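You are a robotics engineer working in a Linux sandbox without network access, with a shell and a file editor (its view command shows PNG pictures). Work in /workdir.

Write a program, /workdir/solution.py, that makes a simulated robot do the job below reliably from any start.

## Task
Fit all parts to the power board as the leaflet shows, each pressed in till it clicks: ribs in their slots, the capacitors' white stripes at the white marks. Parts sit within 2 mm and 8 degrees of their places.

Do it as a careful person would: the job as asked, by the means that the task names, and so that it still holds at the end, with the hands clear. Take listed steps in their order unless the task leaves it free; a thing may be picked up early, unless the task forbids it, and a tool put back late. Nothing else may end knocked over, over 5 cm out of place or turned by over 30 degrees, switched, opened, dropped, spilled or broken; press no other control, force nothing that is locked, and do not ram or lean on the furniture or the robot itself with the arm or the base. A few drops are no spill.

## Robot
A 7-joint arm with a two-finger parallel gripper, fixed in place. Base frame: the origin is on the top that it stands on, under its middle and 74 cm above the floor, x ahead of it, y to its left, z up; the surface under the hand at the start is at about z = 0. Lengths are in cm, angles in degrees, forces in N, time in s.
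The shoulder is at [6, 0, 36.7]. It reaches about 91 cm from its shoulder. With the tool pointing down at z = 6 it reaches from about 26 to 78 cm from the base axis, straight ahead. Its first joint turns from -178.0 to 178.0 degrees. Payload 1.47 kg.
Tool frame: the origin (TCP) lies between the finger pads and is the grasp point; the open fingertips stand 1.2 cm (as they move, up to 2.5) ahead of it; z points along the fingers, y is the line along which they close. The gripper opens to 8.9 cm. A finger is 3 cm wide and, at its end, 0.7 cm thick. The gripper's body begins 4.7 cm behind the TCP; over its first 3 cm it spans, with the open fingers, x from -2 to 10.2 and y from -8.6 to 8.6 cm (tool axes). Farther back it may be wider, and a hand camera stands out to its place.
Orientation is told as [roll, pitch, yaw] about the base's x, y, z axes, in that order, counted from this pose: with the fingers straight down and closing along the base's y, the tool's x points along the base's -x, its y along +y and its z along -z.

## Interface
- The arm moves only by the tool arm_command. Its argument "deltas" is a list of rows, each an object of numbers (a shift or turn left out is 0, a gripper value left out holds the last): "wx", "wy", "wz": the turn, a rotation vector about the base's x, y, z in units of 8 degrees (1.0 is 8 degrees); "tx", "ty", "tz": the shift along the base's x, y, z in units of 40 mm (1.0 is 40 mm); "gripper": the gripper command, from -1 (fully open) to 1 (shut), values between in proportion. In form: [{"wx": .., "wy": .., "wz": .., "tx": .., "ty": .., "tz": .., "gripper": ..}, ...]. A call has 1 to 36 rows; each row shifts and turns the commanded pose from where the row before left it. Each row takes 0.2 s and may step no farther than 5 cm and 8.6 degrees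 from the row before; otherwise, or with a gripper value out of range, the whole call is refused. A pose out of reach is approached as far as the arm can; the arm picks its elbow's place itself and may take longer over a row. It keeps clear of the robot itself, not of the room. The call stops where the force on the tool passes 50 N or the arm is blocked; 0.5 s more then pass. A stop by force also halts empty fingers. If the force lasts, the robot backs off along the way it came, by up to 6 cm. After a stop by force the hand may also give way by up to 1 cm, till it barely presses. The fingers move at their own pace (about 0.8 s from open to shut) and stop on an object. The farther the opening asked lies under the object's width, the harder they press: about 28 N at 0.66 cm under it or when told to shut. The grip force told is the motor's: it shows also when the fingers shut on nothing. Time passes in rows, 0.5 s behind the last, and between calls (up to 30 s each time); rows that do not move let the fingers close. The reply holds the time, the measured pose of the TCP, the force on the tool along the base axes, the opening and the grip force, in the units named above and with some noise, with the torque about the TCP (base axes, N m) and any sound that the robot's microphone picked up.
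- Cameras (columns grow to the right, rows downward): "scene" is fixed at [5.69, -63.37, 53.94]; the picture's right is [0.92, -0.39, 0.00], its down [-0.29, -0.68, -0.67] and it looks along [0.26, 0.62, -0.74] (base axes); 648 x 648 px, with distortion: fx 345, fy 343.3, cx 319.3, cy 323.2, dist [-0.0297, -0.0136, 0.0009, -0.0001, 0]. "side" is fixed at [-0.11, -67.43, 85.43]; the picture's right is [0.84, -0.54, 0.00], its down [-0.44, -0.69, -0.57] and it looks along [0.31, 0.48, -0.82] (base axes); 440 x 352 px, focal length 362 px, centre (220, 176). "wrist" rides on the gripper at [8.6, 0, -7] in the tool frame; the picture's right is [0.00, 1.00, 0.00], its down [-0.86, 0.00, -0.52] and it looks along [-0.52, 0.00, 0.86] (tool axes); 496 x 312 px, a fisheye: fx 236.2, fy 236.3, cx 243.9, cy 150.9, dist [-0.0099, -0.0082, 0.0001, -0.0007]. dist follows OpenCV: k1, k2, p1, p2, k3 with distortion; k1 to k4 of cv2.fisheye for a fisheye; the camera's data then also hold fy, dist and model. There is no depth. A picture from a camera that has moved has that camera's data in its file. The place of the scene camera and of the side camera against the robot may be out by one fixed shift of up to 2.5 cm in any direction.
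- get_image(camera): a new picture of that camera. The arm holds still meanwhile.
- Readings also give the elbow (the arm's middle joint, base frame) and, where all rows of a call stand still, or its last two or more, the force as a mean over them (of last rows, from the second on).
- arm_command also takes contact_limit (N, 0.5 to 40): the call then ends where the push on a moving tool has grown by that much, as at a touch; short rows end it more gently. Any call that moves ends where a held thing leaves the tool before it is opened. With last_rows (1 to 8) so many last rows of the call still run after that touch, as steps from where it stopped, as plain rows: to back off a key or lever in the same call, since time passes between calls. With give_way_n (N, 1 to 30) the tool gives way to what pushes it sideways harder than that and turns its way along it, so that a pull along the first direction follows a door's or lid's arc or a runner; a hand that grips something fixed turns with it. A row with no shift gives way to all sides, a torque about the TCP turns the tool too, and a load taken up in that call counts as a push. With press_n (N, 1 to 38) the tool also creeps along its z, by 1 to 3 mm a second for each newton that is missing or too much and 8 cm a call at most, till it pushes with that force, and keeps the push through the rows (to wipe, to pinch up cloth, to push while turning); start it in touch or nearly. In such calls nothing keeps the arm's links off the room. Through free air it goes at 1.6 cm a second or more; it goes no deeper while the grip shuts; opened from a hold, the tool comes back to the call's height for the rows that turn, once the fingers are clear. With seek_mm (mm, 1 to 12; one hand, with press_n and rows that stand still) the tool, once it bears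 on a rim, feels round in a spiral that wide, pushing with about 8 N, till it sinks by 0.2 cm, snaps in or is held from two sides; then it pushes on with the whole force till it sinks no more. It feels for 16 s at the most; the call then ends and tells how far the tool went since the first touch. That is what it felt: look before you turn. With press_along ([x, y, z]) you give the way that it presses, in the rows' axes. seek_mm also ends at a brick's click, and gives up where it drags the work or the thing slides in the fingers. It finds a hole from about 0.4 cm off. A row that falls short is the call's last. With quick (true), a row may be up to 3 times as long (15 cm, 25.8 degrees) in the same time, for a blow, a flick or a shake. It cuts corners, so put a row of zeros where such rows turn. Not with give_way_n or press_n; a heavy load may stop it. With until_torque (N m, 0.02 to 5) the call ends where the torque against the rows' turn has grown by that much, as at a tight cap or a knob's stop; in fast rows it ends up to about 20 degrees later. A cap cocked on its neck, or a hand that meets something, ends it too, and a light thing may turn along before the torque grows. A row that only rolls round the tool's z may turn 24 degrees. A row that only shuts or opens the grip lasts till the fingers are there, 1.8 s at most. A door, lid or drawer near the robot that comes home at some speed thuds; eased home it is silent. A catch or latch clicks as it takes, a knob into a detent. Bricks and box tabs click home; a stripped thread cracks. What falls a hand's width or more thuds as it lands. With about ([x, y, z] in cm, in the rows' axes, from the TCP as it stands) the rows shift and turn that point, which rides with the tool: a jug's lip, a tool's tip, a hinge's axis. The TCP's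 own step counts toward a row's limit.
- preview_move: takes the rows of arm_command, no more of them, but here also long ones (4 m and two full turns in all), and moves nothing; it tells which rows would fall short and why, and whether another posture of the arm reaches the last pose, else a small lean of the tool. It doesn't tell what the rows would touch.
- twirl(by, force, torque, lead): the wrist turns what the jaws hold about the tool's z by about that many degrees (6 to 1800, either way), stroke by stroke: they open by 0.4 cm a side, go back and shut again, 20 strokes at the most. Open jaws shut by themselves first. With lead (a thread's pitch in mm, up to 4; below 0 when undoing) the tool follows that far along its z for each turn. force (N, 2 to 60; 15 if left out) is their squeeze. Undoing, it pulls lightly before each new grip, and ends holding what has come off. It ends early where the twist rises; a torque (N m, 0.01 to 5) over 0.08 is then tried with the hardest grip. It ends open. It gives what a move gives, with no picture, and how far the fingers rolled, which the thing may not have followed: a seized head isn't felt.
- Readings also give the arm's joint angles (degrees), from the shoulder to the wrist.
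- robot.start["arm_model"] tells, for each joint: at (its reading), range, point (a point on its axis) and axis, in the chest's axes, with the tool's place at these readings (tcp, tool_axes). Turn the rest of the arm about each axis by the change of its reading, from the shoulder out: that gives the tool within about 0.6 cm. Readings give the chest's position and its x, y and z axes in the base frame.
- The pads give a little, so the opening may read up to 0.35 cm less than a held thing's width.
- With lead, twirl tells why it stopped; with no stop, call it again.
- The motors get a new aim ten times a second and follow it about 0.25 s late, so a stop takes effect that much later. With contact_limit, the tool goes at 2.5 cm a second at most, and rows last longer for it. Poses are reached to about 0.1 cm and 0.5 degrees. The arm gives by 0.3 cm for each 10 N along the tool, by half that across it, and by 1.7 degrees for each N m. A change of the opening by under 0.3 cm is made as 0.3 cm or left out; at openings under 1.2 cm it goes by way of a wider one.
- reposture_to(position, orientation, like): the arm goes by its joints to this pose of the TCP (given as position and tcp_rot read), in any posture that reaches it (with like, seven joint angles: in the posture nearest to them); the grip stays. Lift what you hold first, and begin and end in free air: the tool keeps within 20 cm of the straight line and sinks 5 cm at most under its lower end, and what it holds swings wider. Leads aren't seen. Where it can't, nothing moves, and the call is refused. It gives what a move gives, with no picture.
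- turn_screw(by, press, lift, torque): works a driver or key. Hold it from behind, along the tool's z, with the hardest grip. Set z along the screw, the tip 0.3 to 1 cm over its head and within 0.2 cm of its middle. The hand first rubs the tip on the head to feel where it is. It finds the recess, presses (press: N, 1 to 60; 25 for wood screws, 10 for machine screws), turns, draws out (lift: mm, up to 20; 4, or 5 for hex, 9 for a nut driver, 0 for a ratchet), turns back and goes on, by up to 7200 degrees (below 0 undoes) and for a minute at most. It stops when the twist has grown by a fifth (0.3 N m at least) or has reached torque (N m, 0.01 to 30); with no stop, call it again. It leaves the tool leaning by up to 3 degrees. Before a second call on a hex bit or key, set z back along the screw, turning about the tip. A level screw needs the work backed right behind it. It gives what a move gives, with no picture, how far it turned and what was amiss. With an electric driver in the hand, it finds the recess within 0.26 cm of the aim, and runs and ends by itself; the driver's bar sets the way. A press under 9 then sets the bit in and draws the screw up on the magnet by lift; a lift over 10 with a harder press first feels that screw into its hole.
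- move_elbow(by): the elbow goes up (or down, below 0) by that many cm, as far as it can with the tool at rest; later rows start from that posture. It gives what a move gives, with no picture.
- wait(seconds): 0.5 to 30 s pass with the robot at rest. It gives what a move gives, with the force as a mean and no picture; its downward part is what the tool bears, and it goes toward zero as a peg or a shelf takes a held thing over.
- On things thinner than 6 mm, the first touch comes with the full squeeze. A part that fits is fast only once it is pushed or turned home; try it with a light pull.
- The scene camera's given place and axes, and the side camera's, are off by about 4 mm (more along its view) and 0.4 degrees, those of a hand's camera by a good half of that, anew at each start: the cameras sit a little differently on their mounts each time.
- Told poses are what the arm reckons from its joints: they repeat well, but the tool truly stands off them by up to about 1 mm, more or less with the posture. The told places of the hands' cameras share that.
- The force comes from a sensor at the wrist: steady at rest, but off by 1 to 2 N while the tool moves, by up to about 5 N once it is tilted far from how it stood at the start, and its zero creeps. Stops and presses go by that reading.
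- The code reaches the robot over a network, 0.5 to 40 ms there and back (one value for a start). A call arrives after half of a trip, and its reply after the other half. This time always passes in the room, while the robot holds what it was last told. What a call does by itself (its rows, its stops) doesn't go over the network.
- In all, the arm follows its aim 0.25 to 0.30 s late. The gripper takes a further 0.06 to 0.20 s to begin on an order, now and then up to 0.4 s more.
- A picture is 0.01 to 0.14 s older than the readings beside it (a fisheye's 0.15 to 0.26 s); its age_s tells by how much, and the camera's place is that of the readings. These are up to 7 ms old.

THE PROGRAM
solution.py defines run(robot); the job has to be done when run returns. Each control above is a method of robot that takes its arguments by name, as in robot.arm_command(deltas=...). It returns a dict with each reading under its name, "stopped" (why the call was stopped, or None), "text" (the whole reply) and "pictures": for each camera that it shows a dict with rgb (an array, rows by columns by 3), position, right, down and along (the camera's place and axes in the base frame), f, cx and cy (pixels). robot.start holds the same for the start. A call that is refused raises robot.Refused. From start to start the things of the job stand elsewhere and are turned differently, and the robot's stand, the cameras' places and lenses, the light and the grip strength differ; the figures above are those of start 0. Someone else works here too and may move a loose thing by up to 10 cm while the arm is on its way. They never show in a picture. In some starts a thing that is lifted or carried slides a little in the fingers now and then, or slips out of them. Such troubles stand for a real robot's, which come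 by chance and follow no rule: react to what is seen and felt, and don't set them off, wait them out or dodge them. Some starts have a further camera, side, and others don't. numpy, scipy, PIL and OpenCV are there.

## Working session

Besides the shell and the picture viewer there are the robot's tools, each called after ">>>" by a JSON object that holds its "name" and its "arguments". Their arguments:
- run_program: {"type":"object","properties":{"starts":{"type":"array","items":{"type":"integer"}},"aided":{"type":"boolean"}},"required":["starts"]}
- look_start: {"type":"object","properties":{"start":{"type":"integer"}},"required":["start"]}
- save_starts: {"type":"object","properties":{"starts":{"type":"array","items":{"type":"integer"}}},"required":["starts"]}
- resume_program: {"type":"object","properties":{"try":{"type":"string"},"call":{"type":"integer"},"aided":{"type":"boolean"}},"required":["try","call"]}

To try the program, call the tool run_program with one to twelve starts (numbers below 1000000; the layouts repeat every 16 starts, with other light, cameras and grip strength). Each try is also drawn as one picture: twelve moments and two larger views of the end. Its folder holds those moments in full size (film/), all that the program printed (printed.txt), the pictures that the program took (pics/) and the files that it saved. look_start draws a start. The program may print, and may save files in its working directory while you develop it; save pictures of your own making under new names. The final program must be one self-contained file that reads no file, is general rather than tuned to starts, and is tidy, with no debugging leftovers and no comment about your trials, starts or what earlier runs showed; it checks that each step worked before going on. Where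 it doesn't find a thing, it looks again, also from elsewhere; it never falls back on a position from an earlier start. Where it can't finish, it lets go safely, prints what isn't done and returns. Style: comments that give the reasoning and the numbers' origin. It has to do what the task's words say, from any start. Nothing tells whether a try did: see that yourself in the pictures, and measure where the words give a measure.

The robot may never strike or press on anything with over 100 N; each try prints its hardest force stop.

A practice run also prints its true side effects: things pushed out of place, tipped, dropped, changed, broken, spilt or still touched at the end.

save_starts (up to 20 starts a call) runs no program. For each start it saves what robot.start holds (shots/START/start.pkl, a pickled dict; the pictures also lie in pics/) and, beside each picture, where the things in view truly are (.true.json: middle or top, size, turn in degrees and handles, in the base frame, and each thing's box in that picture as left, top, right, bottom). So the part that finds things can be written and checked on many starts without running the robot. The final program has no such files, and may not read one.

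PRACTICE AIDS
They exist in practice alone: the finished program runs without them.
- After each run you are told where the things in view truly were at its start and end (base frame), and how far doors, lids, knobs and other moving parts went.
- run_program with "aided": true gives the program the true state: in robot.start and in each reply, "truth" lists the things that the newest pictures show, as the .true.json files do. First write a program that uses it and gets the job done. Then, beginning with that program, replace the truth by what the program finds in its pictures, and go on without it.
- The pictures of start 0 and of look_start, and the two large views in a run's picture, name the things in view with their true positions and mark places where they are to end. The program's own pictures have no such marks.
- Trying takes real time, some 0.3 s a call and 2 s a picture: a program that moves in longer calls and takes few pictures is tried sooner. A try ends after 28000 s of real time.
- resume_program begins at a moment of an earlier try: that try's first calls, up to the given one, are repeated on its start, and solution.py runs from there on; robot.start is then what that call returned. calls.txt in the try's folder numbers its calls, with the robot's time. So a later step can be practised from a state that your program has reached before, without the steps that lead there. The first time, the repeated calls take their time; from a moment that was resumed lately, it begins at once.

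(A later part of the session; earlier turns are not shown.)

```bash
cd /workdir/dev/src; cat 20_vision.py
```

```text
# --------------------------------------------------------------------------- vision

def blur(image, sigma):
    return cv2.GaussianBlur(image, (0, 0), sigma)


def grow(mask, pixels):
    size = 2 * int(round(pixels)) + 1
    return cv2.dilate(mask.astype(np.uint8), cv2.getStructuringElement(cv2.MORPH_ELLIPSE, (size, size))) > 0


def fill(image, known, sigma):
    """The image carried on smoothly from its known pixels into the others."""
    known = known.astype(np.float32)
    total, weight = 1e-9 * TABLE.astype(np.float32), 1e-9
    for scale, share in ((1, 1), (3, 1e-2), (8, 1e-4)):
        total = total + share * blur(image * known[..., None], sigma * scale)
        weight = weight + share * blur(known, sigma * scale)[..., None]
    return total / weight


def hue_mask(image, hue):
    """The pixels that show a part's colour. The limits lie midway between its ratios of red
    and blue to green and those of the table (0.9, 1.12) or of the board (0.6, 0.8)."""
    r, g, b = np.moveaxis(image + 8, -1, 0)
    r, b = r / g, b / g
    if hue == "blue":
        return (b > 1.45) & (r < 1.0)
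    if hue == "green":
        return (r < 0.66) & (b < 0.7) & (g > 70)
    if hue == "copper":
        return (r > 1.2) & (b < 0.9)
    if hue == "yellow":
        return (r > 0.9) & (r <= 1.2) & (b < 0.7)
    if hue == "red":
        return (r > 1.35) & (b >= 0.9)
    return (r > 0.87) & (r < 1.15) & (b > 0.9) & (b < 1.25) & (g < np.where(b < 1.08 * r, 110, 62))


class View:
    """A picture with its camera. mount corrects the told place of the hand's camera."""

    def __init__(self, picture, mount=np.eye(4), gain=1.0):
        axes = np.array([picture["right"], picture["down"], picture["along"]], float).T
        self.told = pose(picture["position"], Rotation.from_matrix(axes).as_matrix())
        self.T = self.told @ mount
        self.rgb = picture["rgb"]
        self.gain = gain
        self.focal = np.array([picture["f"], picture.get("fy", picture["f"])])
        self.centre = np.array([picture["cx"], picture["cy"]])
        self.fisheye = picture.get("model") == "fisheye"
        self.k = np.array(picture.get("dist", np.zeros(5)), float)
        self.hand = []      # the hand's solids, in the base frame

    @property
    def image(self):
        return self.rgb * np.float32(self.gain)

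    def stretch(self, square):
        """The lens's radial distortion (its tangential terms stay under half a pixel)."""
        terms = self.k[:4] if self.fisheye else self.k[[0, 1, 4]]
        return np.polyval(np.r_[terms[::-1], 1], square)

    def project(self, points):
        p = (np.asarray(points) - self.T[:3, 3]) @ self.T[:3, :3]
        side = np.maximum(np.hypot(p[..., 0], p[..., 1]), 1e-9)
        angle = np.arctan2(side, p[..., 2])
        radius = np.minimum(angle, 1.5) if self.fisheye else np.tan(np.minimum(angle, 1.0))
        return p[..., :2] * (radius * self.stretch(radius ** 2) / side)[..., None] * self.focal + self.centre

    def rays(self, u, v):
        """Unit rays through pixels, in the base frame."""
        x, y = (u - self.centre[0]) / self.focal[0], (v - self.centre[1]) / self.focal[1]
        seen = radius = np.maximum(np.hypot(x, y), 1e-9)
        for _ in range(3):
            radius = seen / self.stretch(radius ** 2)
        angle = radius if self.fisheye else np.arctan(radius)
        side = np.sin(angle) / seen
        return np.stack([x * side, y * side, np.cos(angle)], -1) @ self.T[:3, :3].T

    def inside(self, uv, border=2):
        """Whether pixels lie in the picture; the fisheye's goes black 1 radian off its axis."""
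        height, width = self.rgb.shape[:2]
        ok = np.all((uv >= border) & (uv <= np.array([width, height]) - 1 - border), -1)
        off_axis = np.linalg.norm((uv - self.centre) / self.focal, axis=-1)
        return ok & (off_axis < (0.97 if self.fisheye else 1.3))

    def open_sight(self):
        """The pixels that show the room, well clear of the hand."""
        whole = Patch(self)
        return whole.valid & ~grow(np.isfinite(whole.depth_of(self.hand)), 8)

    def sample(self, image, points, outside=np.nan):
        """An image's values where points appear in it."""
        uv = self.project(points)
        u, v = np.moveaxis(np.clip(uv + 0.5, 0, np.subtract(image.shape[::-1], 1)).astype(int), -1, 0)
        return np.where(self.inside(uv), image[v, u], outside)


class Patch:
    """A window of a view round some points, in cells of `step` pixels with `fine` rays a side."""

    def __init__(self, view, points=None, margin=0, step=1, fine=1):
        self.view, self.step, self.fine = view, step, fine
        size = np.array(view.rgb.shape[1::-1])
        uv = np.array([0 * size, size]) if points is None else view.project(points.reshape(-1, 3))
        self.low = np.clip(uv.min(0) - margin, 0, size - 4 * step).astype(int)
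        cells = np.maximum((np.minimum(uv.max(0) + margin, size) - self.low) // step, 4).astype(int)
        (u0, v0), (u1, v1) = self.low, self.low + cells * step
        self.size = tuple(cells)
        self.image = self.shrink(view.rgb[v0:v1, u0:u1] * np.float32(view.gain))
        self.origin = view.T[:3, 3]
        grid = self.grid(1)
        self.valid = view.inside(np.stack(grid, -1))
        self.centre_rays = view.rays(*grid)
        rays = view.rays(*self.grid(fine)) if fine > 1 else self.centre_rays
        self.rays = np.ascontiguousarray(np.moveaxis(rays, -1, 0), np.float32)

    def grid(self, fine):
        return np.meshgrid(*[low - 0.5 + (np.arange(n * fine) + 0.5) * self.step / fine
                             for low, n in zip(self.low, self.size)])

    def shrink(self, image):
        return cv2.resize(image, self.size, interpolation=cv2.INTER_AREA)

    def render(self, model, T):
        """The depth of the model along each ray, and the number of the face met (-1: none)."""
        back = inverse(T)
        origin = carry(back, self.origin)
        rays = np.tensordot(back[:3, :3].astype(np.float32), self.rays, 1)
        uv = (self.view.project(carry(T, model.corners)) - self.low + 0.5) * self.fine / self.step
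        low, high = uv.min(1), uv.max(1)
        bulge = 1 + 0.1 * (high - low).max(1, keepdims=True)    # the lens bends long edges
        windows = np.maximum(np.hstack([low - bulge, high + bulge]), 0).astype(int)
        depth = np.full(rays.shape[1:], np.inf, np.float32)
        faces = np.full(rays.shape[1:], -1)
        for n, (solid, (u0, v0, u1, v1)) in enumerate(zip(model.solids, windows)):
            so_far = depth[v0:v1, u0:u1]
            if so_far.size:
                t, face = solid.hit(origin, rays[:, v0:v1, u0:u1])
                nearer = t < so_far
                np.copyto(so_far, t, where=nearer)
                np.copyto(faces[v0:v1, u0:u1], face + 3 * n, where=nearer)
        return depth, faces

    def nearest(self, depth):
        """The least depth in each cell."""
        if self.fine == 1:
            return depth
        return cv2.erode(depth, np.ones((self.fine, self.fine), np.uint8), anchor=(0, 0))[::self.fine, ::self.fine]

    def depth_of(self, solids):
        if not solids:
            return np.full(self.valid.shape, np.inf, np.float32)
        return self.nearest(self.render(Model(solids), np.eye(4))[0])


class Match(Patch):
    """A patch made ready for laying a model over it near the pose T.

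    others: solids that may hide it. slack: how far (cm) it may be from T.
    """

    def __init__(self, view, model, T, others=(), step=1, fine=1, slack=0.3):
        self.range = np.linalg.norm(T[:3, 3] - view.T[:3, 3])
        self.cell = step * self.range / view.focal[0]       # cm to a cell, at the thing
        super().__init__(view, carry(T, model.corners), step * (4 + slack / self.cell), step, fine)
        self.model = model
        self.front = cv2.erode(self.depth_of(list(others)), np.ones((3, 3), np.uint8))
        self.valid &= ~grow(np.isfinite(self.depth_of(view.hand)), 2 / step)
        # What lies behind the thing is guessed from round it, but never from its own colour.
        covered = np.isfinite(self.nearest(self.render(model, T)[0]))
        if isinstance(model, Kind):
            coloured = hue_mask(self.image, model.hue) & (np.isinf(self.front) | covered)
            covered |= coloured & grow(covered, 1 + 2 * slack / self.cell)
        covered = grow(covered, max(1, 2 / step))
        self.behind = np.where(covered[..., None], fill(self.image, ~covered & self.valid, 1.5), self.image)
        # How many cells a ray's turn moves its picture, to the right and downward.
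        r = self.centre_rays
        down, right = np.gradient(r, axis=0), np.gradient(r, axis=1)
        self.per_turn = [n / np.sum(n * d, -1, keepdims=True)
                         for n, d in ((np.cross(down, r), right), (np.cross(right, r), down))]

    def paint(self, faces):
        """The picture that the model would give, each face as bright as it is seen to be."""
        nominal = self.model.colours
        colours = np.vstack([0.75 * nominal, np.zeros((1, 3), np.float32)])
        on = faces >= 0
        which = faces[on]
        rows, columns = np.nonzero(on)
        rows, columns = rows // self.fine, columns // self.fine
        seen = self.visible[rows, columns].astype(np.float32)
        count = np.bincount(which, seen, len(nominal))[:, None] + 0.5 * self.fine ** 2
        rest = self.behind * (1 - self.shrink(on.astype(np.float32)))[..., None]
        softness = 0.8 / self.step      # the lens's own blur is about 0.8 pixels
        for _ in range(2):
            left = (self.image - blur(self.shrink(colours[faces]) + rest, softness))[rows, columns]
            change = np.stack([np.bincount(which, left[:, c] * seen, len(nominal)) for c in range(3)], 1)
            wanted = colours[:-1] + change / count
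            # Shade and sheen change a face's brightness and pale it, but leave its hue.
            bright = np.clip(np.sum(wanted * nominal, 1) / np.sum(nominal ** 2, 1), 0.35, 1.5)[:, None]
            colours[:-1] = np.clip(wanted, bright * nominal - 18, bright * nominal + 24)
        return blur(self.shrink(colours[faces]) + rest, softness)

    def compare(self, T, soften=0.0, edges_only=False):
        """Gauss-Newton terms (H, g) for nudging T, what the model leaves unexplained, and
        what would be left with no model."""
        depth, faces = self.render(self.model, T)
        depth = self.nearest(depth)
        reach = 2 * int(2.5 + 2 * soften) + 1
        depth = np.where(np.isfinite(depth), depth, cv2.erode(depth, np.ones((reach, reach), np.uint8)))
        self.visible = self.valid & (self.front > np.minimum(depth, 1e3) - 0.15) | self.valid & np.isinf(depth)
        painted = self.paint(faces)
        error = (self.image - painted) * self.visible[..., None]
        hidden = self.valid & ~self.visible
        bare = self.misfit(self.image - self.behind)
        left = np.sum(np.where(hidden, bare, self.misfit(error)))
        if soften:
            error, painted = blur(error, soften), blur(painted, soften)
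        if edges_only:
            error = error - blur(error, 3 + 2 * soften)
        slopes = [cv2.Sobel(painted, -1, *order, ksize=1, scale=0.5) for order in ((1, 0), (0, 1))]
        use = self.visible & np.isfinite(depth) & (np.sum(slopes[0] ** 2 + slopes[1] ** 2, -1) > 4)
        error, far = error[use], depth[use][:, None]
        arm = self.origin + self.centre_rays[use] * far - T[:3, 3]
        flows = [np.hstack([d[use], np.cross(arm, d[use])]) / far for d in self.per_turn]
        weight = 1 / (1 + np.sum(error ** 2, 1) / (3 * 30.0 ** 2))
        J = -sum(s[use][:, :, None] * f[:, None, :] for s, f in zip(slopes, flows)).reshape(-1, 6)
        # Neighbouring cells err alike, so each counts as if its noise were 60 levels.
        weighted = J.T * np.repeat(weight, 3) / 60.0 ** 2
        area = self.cell ** 2
        return weighted @ J, weighted @ error.ravel(), left * area, np.sum(bare * self.valid) * area

    def details(self, T, rim):
        """The fine detail of the model and of the picture, rim cm inside the model's outline."""
        self.compare(T)
        faces = self.render(self.model, T)[1]
        inner = self.visible & ~grow(self.shrink(np.float32(faces < 0)) > 0.5, rim / self.cell)
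        shades = self.model.colours * np.resize(np.float32([0.6, 0.6, 1]), len(self.model.colours))[:, None]
        images = [np.log(image + 20) for image in (blur(self.shrink(shades[faces]), 0.8), self.image)]
        return np.array([(image - blur(image, 0.7 / self.cell))[inner].ravel() for image in images])

    @staticmethod
    def misfit(error):
        """0 to 1 for each cell: half at an error of 30 levels."""
        square = np.mean(error ** 2, -1)
        return square / (square + 30.0 ** 2)


class Fit:
    """A pose with its information matrix; left and bare are areas in square cm."""

    def __init__(self, T, H, left, bare):
        self.T, self.H, self.left, self.bare = T, H, left, bare

    @property
    def share(self):
        """The share of what differs from the background that the model doesn't explain."""
        return (self.left + 0.1) / (self.bare + 0.1)


def belief(sigmas, axes=np.eye(3)):
    """The information matrix of standard errors (3 in cm, 3 in degrees) along given axes."""
    both = np.kron(np.eye(2), axes)
    return both @ np.diag(1 / np.r_[sigmas[:3], np.radians(sigmas[3:])] ** 2) @ both.T


def align(matches, T, softens, prior=None, edges_only=False):
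    """Nudge T till the model lies over the pictures; prior is (pose, information).

    Edges that don't match yet make the steps fall short, so steps that keep going the
    same way are lengthened.
    """
    boost, last = 1, None
    for soften in softens:
        terms = [m.compare(T, soften, edges_only) for m in matches]
        seen, g, left, bare = (sum(t) for t in zip(*terms))
        H = belief([1, 1, 1, 30, 30, 30])
        if prior is not None:
            H, g = H + prior[1], g + prior[1] @ offset(prior[0], T)
        step = np.linalg.solve(H + seen, g)
        if last is not None:
            onward = (step @ seen @ last) / (last @ seen @ last + 1e-9)
            boost = min(2 * boost, 8) if onward > 0.6 else max(boost / 2, 1) if onward > 0 else 1
        last, step = step, np.linalg.solve(H + seen / boost, g)
        T = nudged(T, step / max(1, np.linalg.norm(step[:3]) / 0.8, np.linalg.norm(step[3:]) / 0.35))
    return Fit(T, seen, left, bare)
```

```bash
cd /workdir/dev/src; cat 30_arm.py
```

```text
# ------------------------------------------------------------------------------ arm

WIDEST = 8.88
CAMERA = pose((8.6, 0, -7), np.array([[0, 1, 0], [-0.8568, 0, -0.5156], [-0.5156, 0, 0.8568]]).T)


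def tip_reach(opening):
    """How far the fingertips stand ahead of the TCP: they swing on links (from pictures)."""
    return np.interp(opening, (0, 1.3, 2.2, 3.1, 4.4, 6.7, WIDEST), (2.43, 2.53, 2.53, 2.48, 2.37, 1.96, 1.23))


def finger_solids(inner, outer):
    """The space that the fingers sweep between two openings, in the tool frame."""
    tip = max(tip_reach(inner), tip_reach(outer))
    return [box(1.5, (s * inner / 2, s * (outer / 2 + thick)), (tip - back, tip - front), BLACK)
            for s in (-1, 1) for thick, front, back in ((0.68, 0, 1.7), (1.3, 1.7, 4.2))]


def bulk_solids(opening):
    """The four links and the body's front; then body, wrist and camera (from the scene camera)."""
    links = [box(1.6, (s * opening / 2, s * (opening / 2 + out)), z, BLACK)
             for s in (-1, 1) for out, z in ((2.6, (-3.4, -1.5)), (4.2, (-7.5, -3.4)))]
    return [*links, box(2.5, 5.5, (-8, -4.7), WHITE), box(3.7, 5.2, (-18, -8), WHITE), box(3.7, 3.7, (-26, -18), WHITE),
            box((-5.4, -2.5), 1.7, (-12.5, -8), BLACK), box((3.7, 8), 1, (-13, -8.5), BLACK),
            box(1.6, 1.6, (-2.6, 0.3), BLACK).placed(CAMERA)]


def skin(solids, spacing):
    """Points all over the outside of the solids' boxes."""
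    points = []
    for s in solids:
        grid = np.array(list(itertools.product(*[np.linspace(-1, 1, int(2 * h / spacing) + 2) for h in s.half])))
        grid = grid[np.abs(grid).max(1) > 0.999]
        if s.bore is not None:
            grid[:, :2] /= np.maximum(np.hypot(grid[:, :1], grid[:, 1:2]), 1)
        points.append(carry(s.T, grid * s.half))
    return np.vstack(points)


def carry_all(poses, points):
    """Points (n x 3) under each of many poses (m x 4 x 4)."""
    return points @ np.swapaxes(poses[:, :3, :3], 1, 2) + poses[:, None, :3, 3]


@functools.lru_cache(maxsize=None)
def hand_points(inner, outer):
    return skin(finger_solids(inner, outer), 0.6), skin(bulk_solids(outer), 2.0)


class Room:
    """A map of the height of everything. What is clear of it can also go straight up."""

    CELL, SPAN = 0.15, 105

    def __init__(self, solids):
        size = int(2 * self.SPAN / self.CELL)
        self.maps = {0: np.zeros((size, size), np.float32)}
        for solid in solids:
            i, j = self.cells(carry(solid.T, CORNERS * solid.half))
            window = np.s_[i.min():i.max() + 1, j.min():j.max() + 1]
            x, y = (np.mgrid[window] + 0.5) * self.CELL - self.SPAN
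            drop, _ = solid.hit((x, y, 200.0), np.float32(-Z).reshape(3, 1, 1))
            np.maximum(self.maps[0][window], 200 - drop, out=self.maps[0][window])

    def cells(self, points):
        return [np.clip(((points[..., k] + self.SPAN) / self.CELL).astype(int), 0, len(self.maps[0]) - 1)
                for k in (0, 1)]

    def height(self, points, within=0.0):
        """The greatest height within that distance of each point."""
        n = int(round(within / self.CELL))
        if n not in self.maps:
            self.maps[n] = cv2.dilate(self.maps[0], np.ones((2 * n + 1, 2 * n + 1), np.uint8))
        return self.maps[n][tuple(self.cells(points))]

    def clear(self, poses, points, beside, below):
        placed = carry_all(poses, points)
        return np.all(placed[..., 2] >= self.height(placed, beside) + below, 1)

    def takes_hand(self, tools, inner, outer, margin):
        """Which tool poses keep the fingers a margin off everything, and the rest further."""
        fingers, bulk = hand_points(round(inner, 1), round(outer, 1))
        ok = self.clear(tools, fingers, margin, max(0.17, 0.7 * margin))
        ok[ok] = self.clear(tools[ok], bulk, 0.45 + margin, 0.35 + margin)
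        return ok

    def takes_arm(self, joints):
        """joints: the places of the seven joints, for many postures. A link's radius is 5.5."""
        share = np.linspace(0, 1, 6)[:, None, None, None]
        ends = joints[:, [3, 4, 6]]
        along = ends[:, :2] * share + ends[:, 1:] * (1 - share)
        return np.all(along[..., 2] >= self.height(along, 5.5) + 6.5, (0, 2))


def turns(axis, degrees):
    return Rotation.from_rotvec(np.radians(degrees)[..., None] * axis).as_matrix()


class Chain:
    """The arm's kinematics. Stretched upright, its joints turn about z, y, z, y, z, y, z."""

    def __init__(self, start):
        model, chest = start["arm_model"], pose(start["chest position"], np.array(start["chest axes"]).T)
        self.zero = np.array(model["at"])
        self.points = carry(chest, model["point"])
        self.axes = unit(np.array(model["axis"]) @ chest[:3, :3].T)
        self.tool = chest @ pose(model["tcp"], Rotation.from_matrix(np.array(model["tool_axes"]).T).as_matrix())
        tools, joints = self.forward(np.zeros((1, 7)))
        self.upright, (self.shoulder, elbow, wrist) = tools[0], joints[0, [1, 3, 4]]
        self.upper, self.fore, self.hand = elbow - self.shoulder, wrist - elbow, tools[0, :3, 3] - wrist
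        # Ten degrees inside the ranges; further where the arm would be straight or fold on itself.
        self.low, self.high = np.array(model["range"]).T + [[10], [-10]]
        self.low[3], self.high[3], self.low[4], self.high[4] = 32, 153, -140, 140

    def forward(self, postures):
        """The tool's pose and the joints' places for each posture."""
        T, joints = np.tile(np.eye(4), (len(postures), 1, 1)), []
        for point, axis, angle in zip(self.points, self.axes, (postures - self.zero).T):
            joints.append(carry_all(T, point[None])[:, 0])
            T[:, :3, :3] = T[:, :3, :3] @ turns(axis, angle)
            T[:, :3, 3] = joints[-1] - T[:, :3, :3] @ point
        return T @ self.tool, np.stack(joints, 1)

    def postures(self, tool, step=4.0):
        """All postures that reach a pose, for the last joint taken in steps.

        That joint fixes the wrist's place, whose distance fixes the elbow's bend; the
        forearm must then be square to the sixth axis, which leaves two solutions.
        """
        q7 = np.tile(np.arange(self.low[6], self.high[6], step), 2)
        R6 = tool[:3, :3] @ self.upright[:3, :3].T @ turns(Z, -q7)
        span = tool[:3, 3] - R6 @ self.hand - self.shoulder
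        a, b = np.linalg.norm(self.upper), np.linalg.norm(self.fore)
        bend = (np.sum(span ** 2, 1) - a * a - b * b) / (2 * a * b)
        q4 = np.degrees(np.arccos(np.clip(bend, -1, 1))) + heading(self.upper[::-2]) - heading(self.fore[::-2])
        local = turns(Y, -q4) @ self.upper + self.fore
        span6 = np.einsum("nji,nj->ni", R6, span)
        ratio = local[:, 2] / np.hypot(span6[:, 0], span6[:, 2])
        branch = np.repeat([1, -1], len(q7) // 2)
        q6 = np.degrees(branch * np.arccos(np.clip(ratio, -1, 1)) - np.arctan2(span6[:, 0], span6[:, 2]))
        R5 = R6 @ turns(Y, -q6)
        span5 = np.einsum("nji,nj->ni", R5, span)
        q5 = heading(local.T) - heading(span5.T)
        R3 = R5 @ turns(Z, -q5) @ turns(Y, -q4)
        q1, q3 = np.degrees(np.arctan2(R3[:, 1, 2], R3[:, 0, 2])), np.degrees(np.arctan2(R3[:, 2, 1], -R3[:, 2, 0]))
        q2, mirrored = lean(R3[:, :, 2]), np.abs(q3) > 90
        q = np.stack([q1 + 180 * mirrored, np.where(mirrored, -q2, q2), q3 + 180 * mirrored, q4, q5, q6, q7], 1)
        q = (q + 180) % 360 - 180
        return q[(np.abs(bend) < 1) & (np.abs(ratio) < 1) & np.all((q >= self.low) & (q <= self.high), 1)]

    def best(self, tool, room, near=None, step=4.0):
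        """The easiest posture for a pose and its cost, or (None, inf)."""
        q = self.postures(tool, step)
        if len(q):
            q = q[room.takes_arm(self.forward(q)[1])]
        if not len(q):
            return None, np.inf
        cost = np.sum((q[:, [2, 4]] / [90, 90]) ** 2, 1)
        cost += np.sum(((q[:, [3, 5, 6]] - [95, 45, 0]) / [60, 100, 165]) ** 4, 1)
        # Keep the elbow from behind the base, and leave it some bend in hand to lift the tool.
        cost += np.maximum(-25 - q[:, 1], 0) / 15 + np.maximum(np.abs(q[:, 3] - 93) - 53, 0) / 7
        if near is not None:
            cost += np.abs(q - near).max(1) / 100
        return q[cost.argmin()], cost.min()


def line(A, B, pace=4.5, swing=8.0):
    """Poses from after A to B, a row apart."""
    distance, angle = apart(B, A)
    n = max(1, int(np.ceil(max(distance / pace, angle / swing))))
    return np.array([nudged(A, offset(B, A) * k / n) for k in range(1, n + 1)])


class Arm:
    """Moves the hand. aim: the commanded pose. load: points of what it holds (tool frame)."""

    def __init__(self, robot):
        self.robot, self.chain = robot, Chain(robot.start)
        self.opening, self.load, self.dice = WIDEST, None, np.random.default_rng(0)
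        self.note(robot.start)
        self.aim = self.tool

    def note(self, reply):
        self.reply = reply
        turned = Rotation.from_euler("xyz", reply["tcp_rot"], degrees=True).as_matrix()
        self.tool, self.joints = pose(reply["position"], turned @ DOWN), np.array(reply["joint angles"])
        self.width, self.grip = reply["gripper_width"], reply["grip_force"]
        self.force = np.array(reply.get("mean force", reply["contact_force"]))
        self.heard = " ".join(row for row in reply["text"].splitlines() if row.startswith("heard"))
        self.stopped = reply["stopped"]

    def follow(self, poses, rest=0, **options):
        """Go through poses a row each, then rest for some rows; tells why it was stopped."""
        grip = float(np.clip(1 - 2 * self.opening / WIDEST, -1, 1))
        steps = [offset(B, A) / np.repeat([4, np.radians(8)], 3) for A, B in zip([self.aim, *poses], poses)]
        rows = [dict(zip(("tx", "ty", "tz", "wx", "wy", "wz"), map(float, step)), gripper=grip) for step in steps]
        rows += [{"gripper": grip}] * rest
        for first in range(0, len(rows), 36):
            self.note(self.robot.arm_command(deltas=rows[first:first + 36], **options))
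            if self.stopped:
                break
        self.aim = self.tool if self.stopped or "press_n" in options else [self.aim, *poses][-1]
        return self.stopped

    def glide(self, target, pace=4.5, **options):
        return self.follow(line(self.aim, target, pace), **options)

    def settle(self, target):
        """Correct what is off by more than the arm's own steps allow (0.12 cm, 0.5 degrees)."""
        for _ in range(3):
            error = offset(self.tool, target)
            off = np.abs(error) > np.repeat([0.085, np.radians(0.45)], 3)
            if not off.any():
                break
            self.aim = nudged(target, np.where(off, error, offset(self.aim, target)))
            self.must(self.glide(target, rest=1))

    def set_opening(self, opening):
        self.opening = min(opening, WIDEST)
        self.follow([], rest=1)

    def press(self, force, rest=6, **options):
        """Push down. A push alone makes the arm creep outward, so it gives way sideways."""
        return self.follow([], rest=rest, press_n=force, press_along=[0, 0, -1], give_way_n=1, **options)

    @staticmethod
    def must(stopped):
        if stopped:
            raise Trouble(stopped)

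    def free(self, tools, room, margin):
        widths = (self.width, self.width) if self.load is not None else sorted((self.width, self.opening))
        ok = room.takes_hand(tools, *widths, margin)
        return ok.all() and (self.load is None or room.clear(tools, self.load, margin, margin).all())

    def climb(self, tool, posture, room):
        """The way up from a pose: (clearance of hand and load, pose, posture) every 2 cm.
        Where the arm would fold or stretch too far it also leads outward or inward."""
        points = np.vstack([*hand_points(2.0, 2.0)] + ([] if self.load is None else [self.load]))
        way = [(carry(tool, points)[:, 2].min(), tool, posture)]
        while way[-1][0] < 30:
            clearance, tool, posture = way[-1]
            easier = unit((tool[:3, 3] - self.chain.shoulder) * [1, 1, 0]) * np.sign(posture[3] - 90)
            for aside in (0, 1, 2.5, 4):
                higher = shifted(tool, 2 * Z + aside * easier)
                reached = self.nearest(higher, posture, 20)
                if reached is not None and (not aside or self.free(line(tool, higher, 1.0), room, 0.15)):
                    way.append((clearance + 2, higher, reached))
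                    break
            else:
                break
        return way

    def travel(self, target, room):
        """Go to a pose: up, across as low as is safe (what slips out falls less far), down."""
        goal, _ = self.chain.best(target, room, self.joints, step=1.0)
        if goal is None:
            raise Trouble("out of reach")
        ways = self.climb(self.aim, self.joints, room), self.climb(target, goal, room)
        for height in (1.5, 3.5, 6.5, 9.5, 14, 20, 30):
            up, down = (way[:1 + sum(step[0] < height for step in way)] for way in ways)
            (_, start, first), (_, end, last) = up[-1], down[-1]
            lift, sink = [step[1] for step in up[1:]], [step[1] for step in down[-2::-1]]
            straight = self.nearest(end, first, 45)
            if straight is not None and np.abs(straight - last).max() < 25:
                if self.free(line(start, end, 1.0, 2.0), room, 1.0):
                    return self.must(self.follow(lift + [*line(start, end)] + sink, rest=1))
            route = self.route(first, last, room, tries=0 if height < 6 else 30 if height < 30 else 150)
            if route:
                if lift or self.load is None and abs(self.width - self.opening) > 0.3:
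                    self.must(self.follow(lift, rest=1))
                for posture in route:
                    self.swing(posture)
                return self.must(self.follow([*line(self.aim, end)] + sink, rest=1))
        raise Trouble("no free way")

    def nearest(self, tool, posture, within):
        """The posture that rows would lead to from a given one, if one is within so many degrees."""
        q = self.chain.postures(tool, step=1.0)
        change = np.linalg.norm(q - posture, axis=1)
        return q[change.argmin()] if len(q) and change.min() < within else None

    def sweep(self, first, last):
        return self.chain.forward(np.linspace(first, last, int(np.abs(last - first).max() / 2) + 2))

    def passes(self, first, last, room):
        tools, joints = self.sweep(first, last)
        return room.takes_arm(joints).all() and self.free(tools, room, 1.2)

    def route(self, first, last, room, tries):
        """Postures to pass on a free way. Where the tool would dip or swing wide on the direct
        one, some are tried at random beside it, the nearest first."""
        if self.passes(first, last, room):
            return [last]
        if not (self.passes(first, first, room) and self.passes(last, last, room)):
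            return None
        for spread in np.linspace(5, 25, 150)[:tries]:
            shares = np.sort(self.dice.uniform(0.1, 0.9, (1 + (spread > 12), 1)), 0)
            aside = spread * self.dice.normal(size=7) * [0.5, 1, 0.5, 1, 0.5, 1, 0.3]
            stops = [first, *np.clip(first + shares * (last - first) + aside, self.chain.low, self.chain.high), last]
            if all(self.passes(a, b, room) for a, b in zip(stops, stops[1:])):
                return stops[1:]
        return None

    def swing(self, posture, depth=0):
        """Go by the joints; in halves where the robot would find the tool's way too curved."""
        tools, _ = self.sweep(self.joints, posture)
        places = tools[:, :3, 3]
        astray = np.linalg.norm(places - np.linspace(places[0], places[-1], len(places)), axis=1).max()
        if depth >= 3 or astray < 15 and places[:, 2].min() > min(places[0, 2], places[-1, 2]) - 3:
            angles = Rotation.from_matrix(tools[-1, :3, :3] @ DOWN).as_euler("xyz", degrees=True)
            try:
                self.note(self.robot.reposture_to(position=places[-1].tolist(), orientation=angles.tolist(),
                                                  like=posture.tolist()))
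                self.aim = self.tool if self.stopped else tools[-1]
                return self.must(self.stopped)
            except self.robot.Refused as refusal:
                if depth >= 3:
                    raise Trouble(str(refusal)) from refusal
        self.swing((self.joints + posture) / 2, depth + 1)
        return self.swing(posture, depth + 1)
```

```bash
cd /workdir/dev/src; cat 35_eye.py 40_find.py
```

```text
def looking(target, distance, yaw, slant, above=0.0):
    """The tool pose whose camera sees a point from a distance, along a line that runs towards
    yaw and is slant off the vertical, `above` degrees over the picture's middle."""
    sight = turn(Z, yaw) @ turn(Y, -slant) @ -Z
    R = turn(Z, yaw) @ turn(Y, 31 - slant - above) @ DOWN       # the camera leans in by 31 degrees
    return pose(np.asarray(target) - distance * sight - R @ CAMERA[:3, 3], R)


class Eye:
    """The hand's camera, with what has been found out about its colours and its mount."""

    def __init__(self, arm):
        self.arm, self.gain, self.mount = arm, 1.0, np.eye(4)

    def snap(self):
        view = View(self.arm.robot.get_image(camera="wrist")["pictures"]["wrist"], self.mount, self.gain)
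        width = self.arm.width
        view.hand = moved(finger_solids(width, width) + bulk_solids(width)[:5], self.arm.tool)
        return view

    def overlook(self, place, room, furthest=56):
        """A picture of a place from 43 cm up, where the hand passes over the leaflets."""
        foot = self.arm.chain.shoulder * [1, 1, 0]
        out = (place - foot) * [1, 1, 0]
        tools, costs = [], []
        for radius, twist in itertools.product(np.linspace(38, furthest, 4), range(-90, 91, 30)):
            camera = foot + radius * unit(out) + 43 * Z
            tool = looking(place, np.linalg.norm(place - camera), heading(-out) + twist, 0, 2)
            tilt = np.cross(-Z, unit(place - camera))
            tools.append(shifted(nudged(pose(), np.r_[0, 0, 0, tilt]) @ shifted(tool, -place), place))
            costs.append(abs(radius - np.linalg.norm(out)) / 12 + abs(twist) / 150)
        return self.look_from(np.array(tools), np.array(costs), room)

    def look_at(self, target, room, earlier=(), distances=(17, 22, 28)):
        """A close picture of a point, from as new a side as the room and the arm allow."""
        options = np.array([(distance, yaw, slant, above) for distance in distances for yaw in range(0, 360, 20)
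                            for slant, above in ((8, 8), (22, 8), (38, 8), (38, -8), (52, -8))])
        tools = np.array([looking(target, *option) for option in options])
        sights = (tools @ CAMERA)[:, :3, 3] - target
        costs = (options[:, 0] - distances[0]) / 6 + np.abs(options[:, 2] - 38) / 30 + (options[:, 3] < 0) / 3
        for view in earlier:
            angle = np.degrees(np.arccos(np.clip(unit(sights) @ unit(view.T[:3, 3] - target), -1, 1)))
            costs += 6 * np.maximum(1 - angle / 65, 0)
        on_sight = target + sights[:, None] * np.linspace(0.25, 1, 10)[:, None]
        unhidden = np.all(on_sight[..., 2] > room.height(on_sight, 0.9), 1)
        return self.look_from(tools[unhidden], costs[unhidden], room)

    def look_from(self, tools, costs, room):
        """A picture from one of these poses: the cheapest, counting the arm's effort."""
        ranked = []
        for n in sorted(np.flatnonzero(room.takes_hand(tools, WIDEST, WIDEST, 1.3)), key=lambda n: costs[n]):
            if len(ranked) >= 12 and costs[n] > min(ranked)[0] - 0.3:
                break
            effort = self.arm.chain.best(tools[n], room, self.arm.joints, step=8.0)[1]
            if np.isfinite(effort):
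                ranked.append((costs[n] + effort / 2, n))
        self.arm.opening = WIDEST
        for _, n in sorted(ranked)[:6]:
            try:
                self.arm.travel(tools[n], room)
                return self.snap()
            except Trouble as trouble:
                print("No view from there:", trouble)
        raise Trouble("can't get a view")

    def calibrate(self, views, board):
        """Find the camera's mount: the one with which all views agree on the board's pose."""
        for _ in range(2):
            priors = belief([10, 10, 0.03, 0.1, 0.1, 100]), belief([0.3, 0.3, 0.3, 0.4, 0.4, 0.4])
            H = np.kron(np.diag([1, 0]), priors[0]) + np.kron(np.diag([0, 1]), priors[1])
            g = np.r_[priors[0] @ offset(levelled(board), board), priors[1] @ offset(np.eye(4), self.mount)]
            for view in views:
                view.T = view.told @ self.mount
                fit = align([Match(view, BOARD, board, slack=0.5)], board, np.linspace(1, 0, 7), edges_only=True)
                # The arm's own reckoning adds an error to each view.
                weight = np.linalg.inv(np.linalg.inv(fit.H + np.eye(6)) + np.linalg.inv(RECKONING))
                # A camera that sits further one way sees the board further the other way.
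                R, lever = view.T[:3, :3], np.cross(board[:3, 3] - view.T[:3, 3], np.eye(3))
                J = np.hstack([np.eye(6), -np.block([[R, lever @ R], [0 * R, R]])])
                H, g = H + J.T @ weight @ J, g + J.T @ weight @ offset(fit.T, board)
            step = np.linalg.solve(H, g)
            board, self.mount = nudged(board, step[:6]), nudged(self.mount, step[6:])
        return board


RECKONING = belief([0.04, 0.04, 0.04, 0.08, 0.08, 0.08])


# ------------------------------------------------------------------ finding fixtures

PLAN_CELL, PLAN_SPAN = 0.5, 100
PLAN = np.stack(np.meshgrid(*[np.arange(-PLAN_SPAN, PLAN_SPAN, PLAN_CELL)] * 2, [0.0], indexing="ij"), -1)[:, :, 0]


def plan_view(views, height):
    """The plane at a height as the views show it from above, and where any shows it."""
    points = PLAN + height * Z
    total, weights = 0, 1e-30
    for view in views:
        uv = view.project(points).astype(np.float32)
        seen = view.sample(view.open_sight(), points, False)
        away = view.T[:3, 3] - points
        weight = seen * (unit(away)[..., 2] * view.focal[0] / np.linalg.norm(away, axis=-1)) ** 8
        total = total + weight[..., None] * cv2.remap(blur(view.image, 0.8), uv, None, cv2.INTER_LINEAR)
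        weights = weights + weight
    seen = weights > 1e-6
    plan = (total / weights[..., None]).astype(np.float32)
    plan[~seen] = plan[seen].mean(0)
    return plan, seen


def table_gain(views, board):
    """The factors that bring the table's colour, the commonest round the board, to TABLE."""
    plan, seen = plan_view(views, 0)
    x, y, _ = np.moveaxis(carry(inverse(board), PLAN), -1, 0)
    colours = plan[seen & (np.abs(x) < 40) & (y > -25) & (y < 10) & ((np.abs(x) > 15) | (y < -10))]
    colour = np.median(colours, 0)
    for within in (0.2, 0.1, 0.06):
        ratio = np.log((colours + 1) / colour)
        alike = (np.ptp(ratio, axis=1) < within) & (np.abs(ratio.mean(1)) < 0.4)     # in light or shade
        colour = np.median(colours[alike], 0) if alike.any() else colour
    return views[0].gain * TABLE / colour


def top_view(model, radius):
    """A model's colours from above, on the table, and where it or a rim round it lies."""
    n = int(radius / PLAN_CELL)
    x, y = np.mgrid[-3 * n - 1:3 * n + 2, -3 * n - 1:3 * n + 2] * PLAN_CELL / 3
    drop, colours = np.full(x.shape, np.inf), np.tile(np.float32(TABLE), x.shape + (1,))
    for solid in model.solids:
        t, _ = solid.hit((x, y, 100.0), np.float32(-Z).reshape(3, 1, 1))
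        colours[t < drop], drop = solid.colour, np.minimum(t, drop)
    return cv2.resize(colours, (2 * n + 1,) * 2, interpolation=cv2.INTER_AREA), grow(np.isfinite(drop)[1::3, 1::3], 3)


def best_places(model, plan, allowed, count):
    """The poses at which the model's top view is most like the plan view, with their likeness."""
    colours, region = top_view(model, 19)
    n, (i, j) = len(region) // 2, np.nonzero(allowed)
    window = np.s_[max(i.min() - n, 0):i.max() + n, max(j.min() - n, 0):j.max() + n]
    pattern, image = shade_and_hue(colours), shade_and_hue(plan[window])
    image = np.clip(image, pattern.min((0, 1)), pattern.max((0, 1)))    # or bright parts would rule
    pattern, found = (pattern - pattern[region].mean(0)) * region[..., None], []
    for yaw in range(0, 360, 4):
        spin = cv2.getRotationMatrix2D((n, n), yaw, 1)
        turned, mask = (cv2.warpAffine(np.float32(a), spin, region.shape) for a in (pattern, region))
        cross = sum(cv2.filter2D(image[..., c], -1, turned[..., c]) for c in range(3))
        spread = cv2.filter2D(np.sum(image ** 2, -1), -1, mask)
        spread -= np.sum(cv2.filter2D(image, -1, mask) ** 2, -1) / mask.sum()
        # A faint likeness counts for less: the picture should vary about as much as the pattern.
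        likeness = 2 * cross / (spread + np.sum(turned ** 2)) * allowed[window]
        at = np.unravel_index(likeness.argmax(), likeness.shape)
        found.append((likeness[at], pose(PLAN[window][at], yaw=yaw)))
    places = []
    for likeness, T in sorted(found, key=lambda f: -f[0]):
        if all(apart(T, other)[0] > 6 or apart(T, other)[1] > 40 for _, other in places):
            places.append((likeness, T))
    return places[:count]


def shade_and_hue(image):
    """Fine detail of brightness, and colour: what glare and shade change least."""
    r, g, b = np.moveaxis(np.log(image + 20), -1, 0)
    return np.dstack([g - 0.8 * blur(g, 4), 2 * (g - r), 2 * (b - g)])


FLAT = belief([100, 100, 0.02, 0.05, 0.05, 1000])       # what stands on the table


def fit_fixture(fixture, views, T, others=(), rounds=8):
    """Align a fixture; gives its fit and how well the details agree (a correlation)."""
    matches = [Match(view, fixture, T, others, step=1 + (apart(view.T, T)[0] < 28), slack=1) for view in views]
    fit = align(matches, T, np.linspace(1, 0, rounds), (T, FLAT), edges_only=True)
    a, b = np.hstack([m.details(fit.T, 2.3 if fixture is BOARD else 0.6) for m in matches])
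    return fit, a @ b / np.sqrt((a @ a + 1) * (b @ b + 1))


def find_fixture(fixture, views, allowed, others=()):
    """Where the views show a fixture best: its pose, likeness and agreement."""
    plan, seen = plan_view(views, fixture.sockets[0].floor[2, 3] + 0.4)
    found = [(None, 0, 0)]
    for likeness, T in best_places(fixture, plan, allowed & seen, 3) if np.any(allowed & seen) else ():
        nearest = sorted((v for v in views if v.inside(v.project(T[:3, 3]))), key=lambda v: apart(v.T, T)[0])
        for way in (T, T @ pose(yaw=180)):
            fit, agreement = fit_fixture(fixture, nearest[:2] or views, way, others)
            found.append((levelled(fit.T), likeness, agreement))
    return max(found, key=lambda f: f[1] + f[2])


# A leaflet is an A3 card that leans back by 27 degrees on a fold. Its origin is the middle
# of its lower edge, with y to the back.
LEAFLET_FACE = pose(rotation=turn(X, 63.2))
LEAFLET = [box(21, (0, 29.7), (-0.3, 0), WHITE).placed(LEAFLET_FACE), box(21, (13, 19.3), (0, 26.5), WHITE)]


def find_leaflets(views, board):
    """The leaflets behind the board: white margins, with the table before and beside them."""
    along, up = np.linspace(-20, 20, 11), (1.5, 4, 6.5)
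    inner = [(x, 0.9, 0) for x in along] + [(x, y, 0) for x in (-20.2, 20.2) for y in up]
    outer = [(x, -0.9, 0) for x in along] + [(x, y, 0) for x in (-21.9, 21.9) for y in up]
    points = carry(LEAFLET_FACE, inner + outer)
    whites = []
    for view in views:
        r, g, b = np.moveaxis(view.image, -1, 0)
        white = blur(np.clip((r - 155) / 25, 0, 1) * (r > 0.92 * b) * (r < 1.3 * b), 1.0)
        whites.append(np.where(view.open_sight(), white, np.nan))

    def scores(places):
        poses = np.tile(board, (len(places), 1, 1))
        poses[:, :3, 3] = carry(board, places * [1, 1, 0])
        poses[:, :3, :3] = board[:3, :3] @ turns(Z, places[:, 2])
        placed, total, count = carry_all(poses, points), 0, 0.5
        for view, white in zip(views, whites):
            contrast = np.subtract(*np.split(view.sample(white, placed), 2, axis=1))
            total, count = total + np.nan_to_num(contrast), count + np.isfinite(contrast)
        return poses, np.mean(total / count, 1)

    def grid(*ranges):
        return np.stack(np.meshgrid(*ranges), -1).reshape(-1, 3)

    places = grid(np.arange(-14, 85, 2.0), np.arange(6, 28, 1.0), np.arange(-24, 25, 4.0))
    rough, found = scores(places)[1], []
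    for _ in range(2):
        poses, fine = scores(places[rough.argmax()] + grid(*np.outer((4, 1.2, 4), np.linspace(-1, 1, 11))))
        found.append((poses[fine.argmax()], fine.max()))
        rough[np.abs(places[:, 0] - places[rough.argmax(), 0]) < 42] = -1
    return found
```

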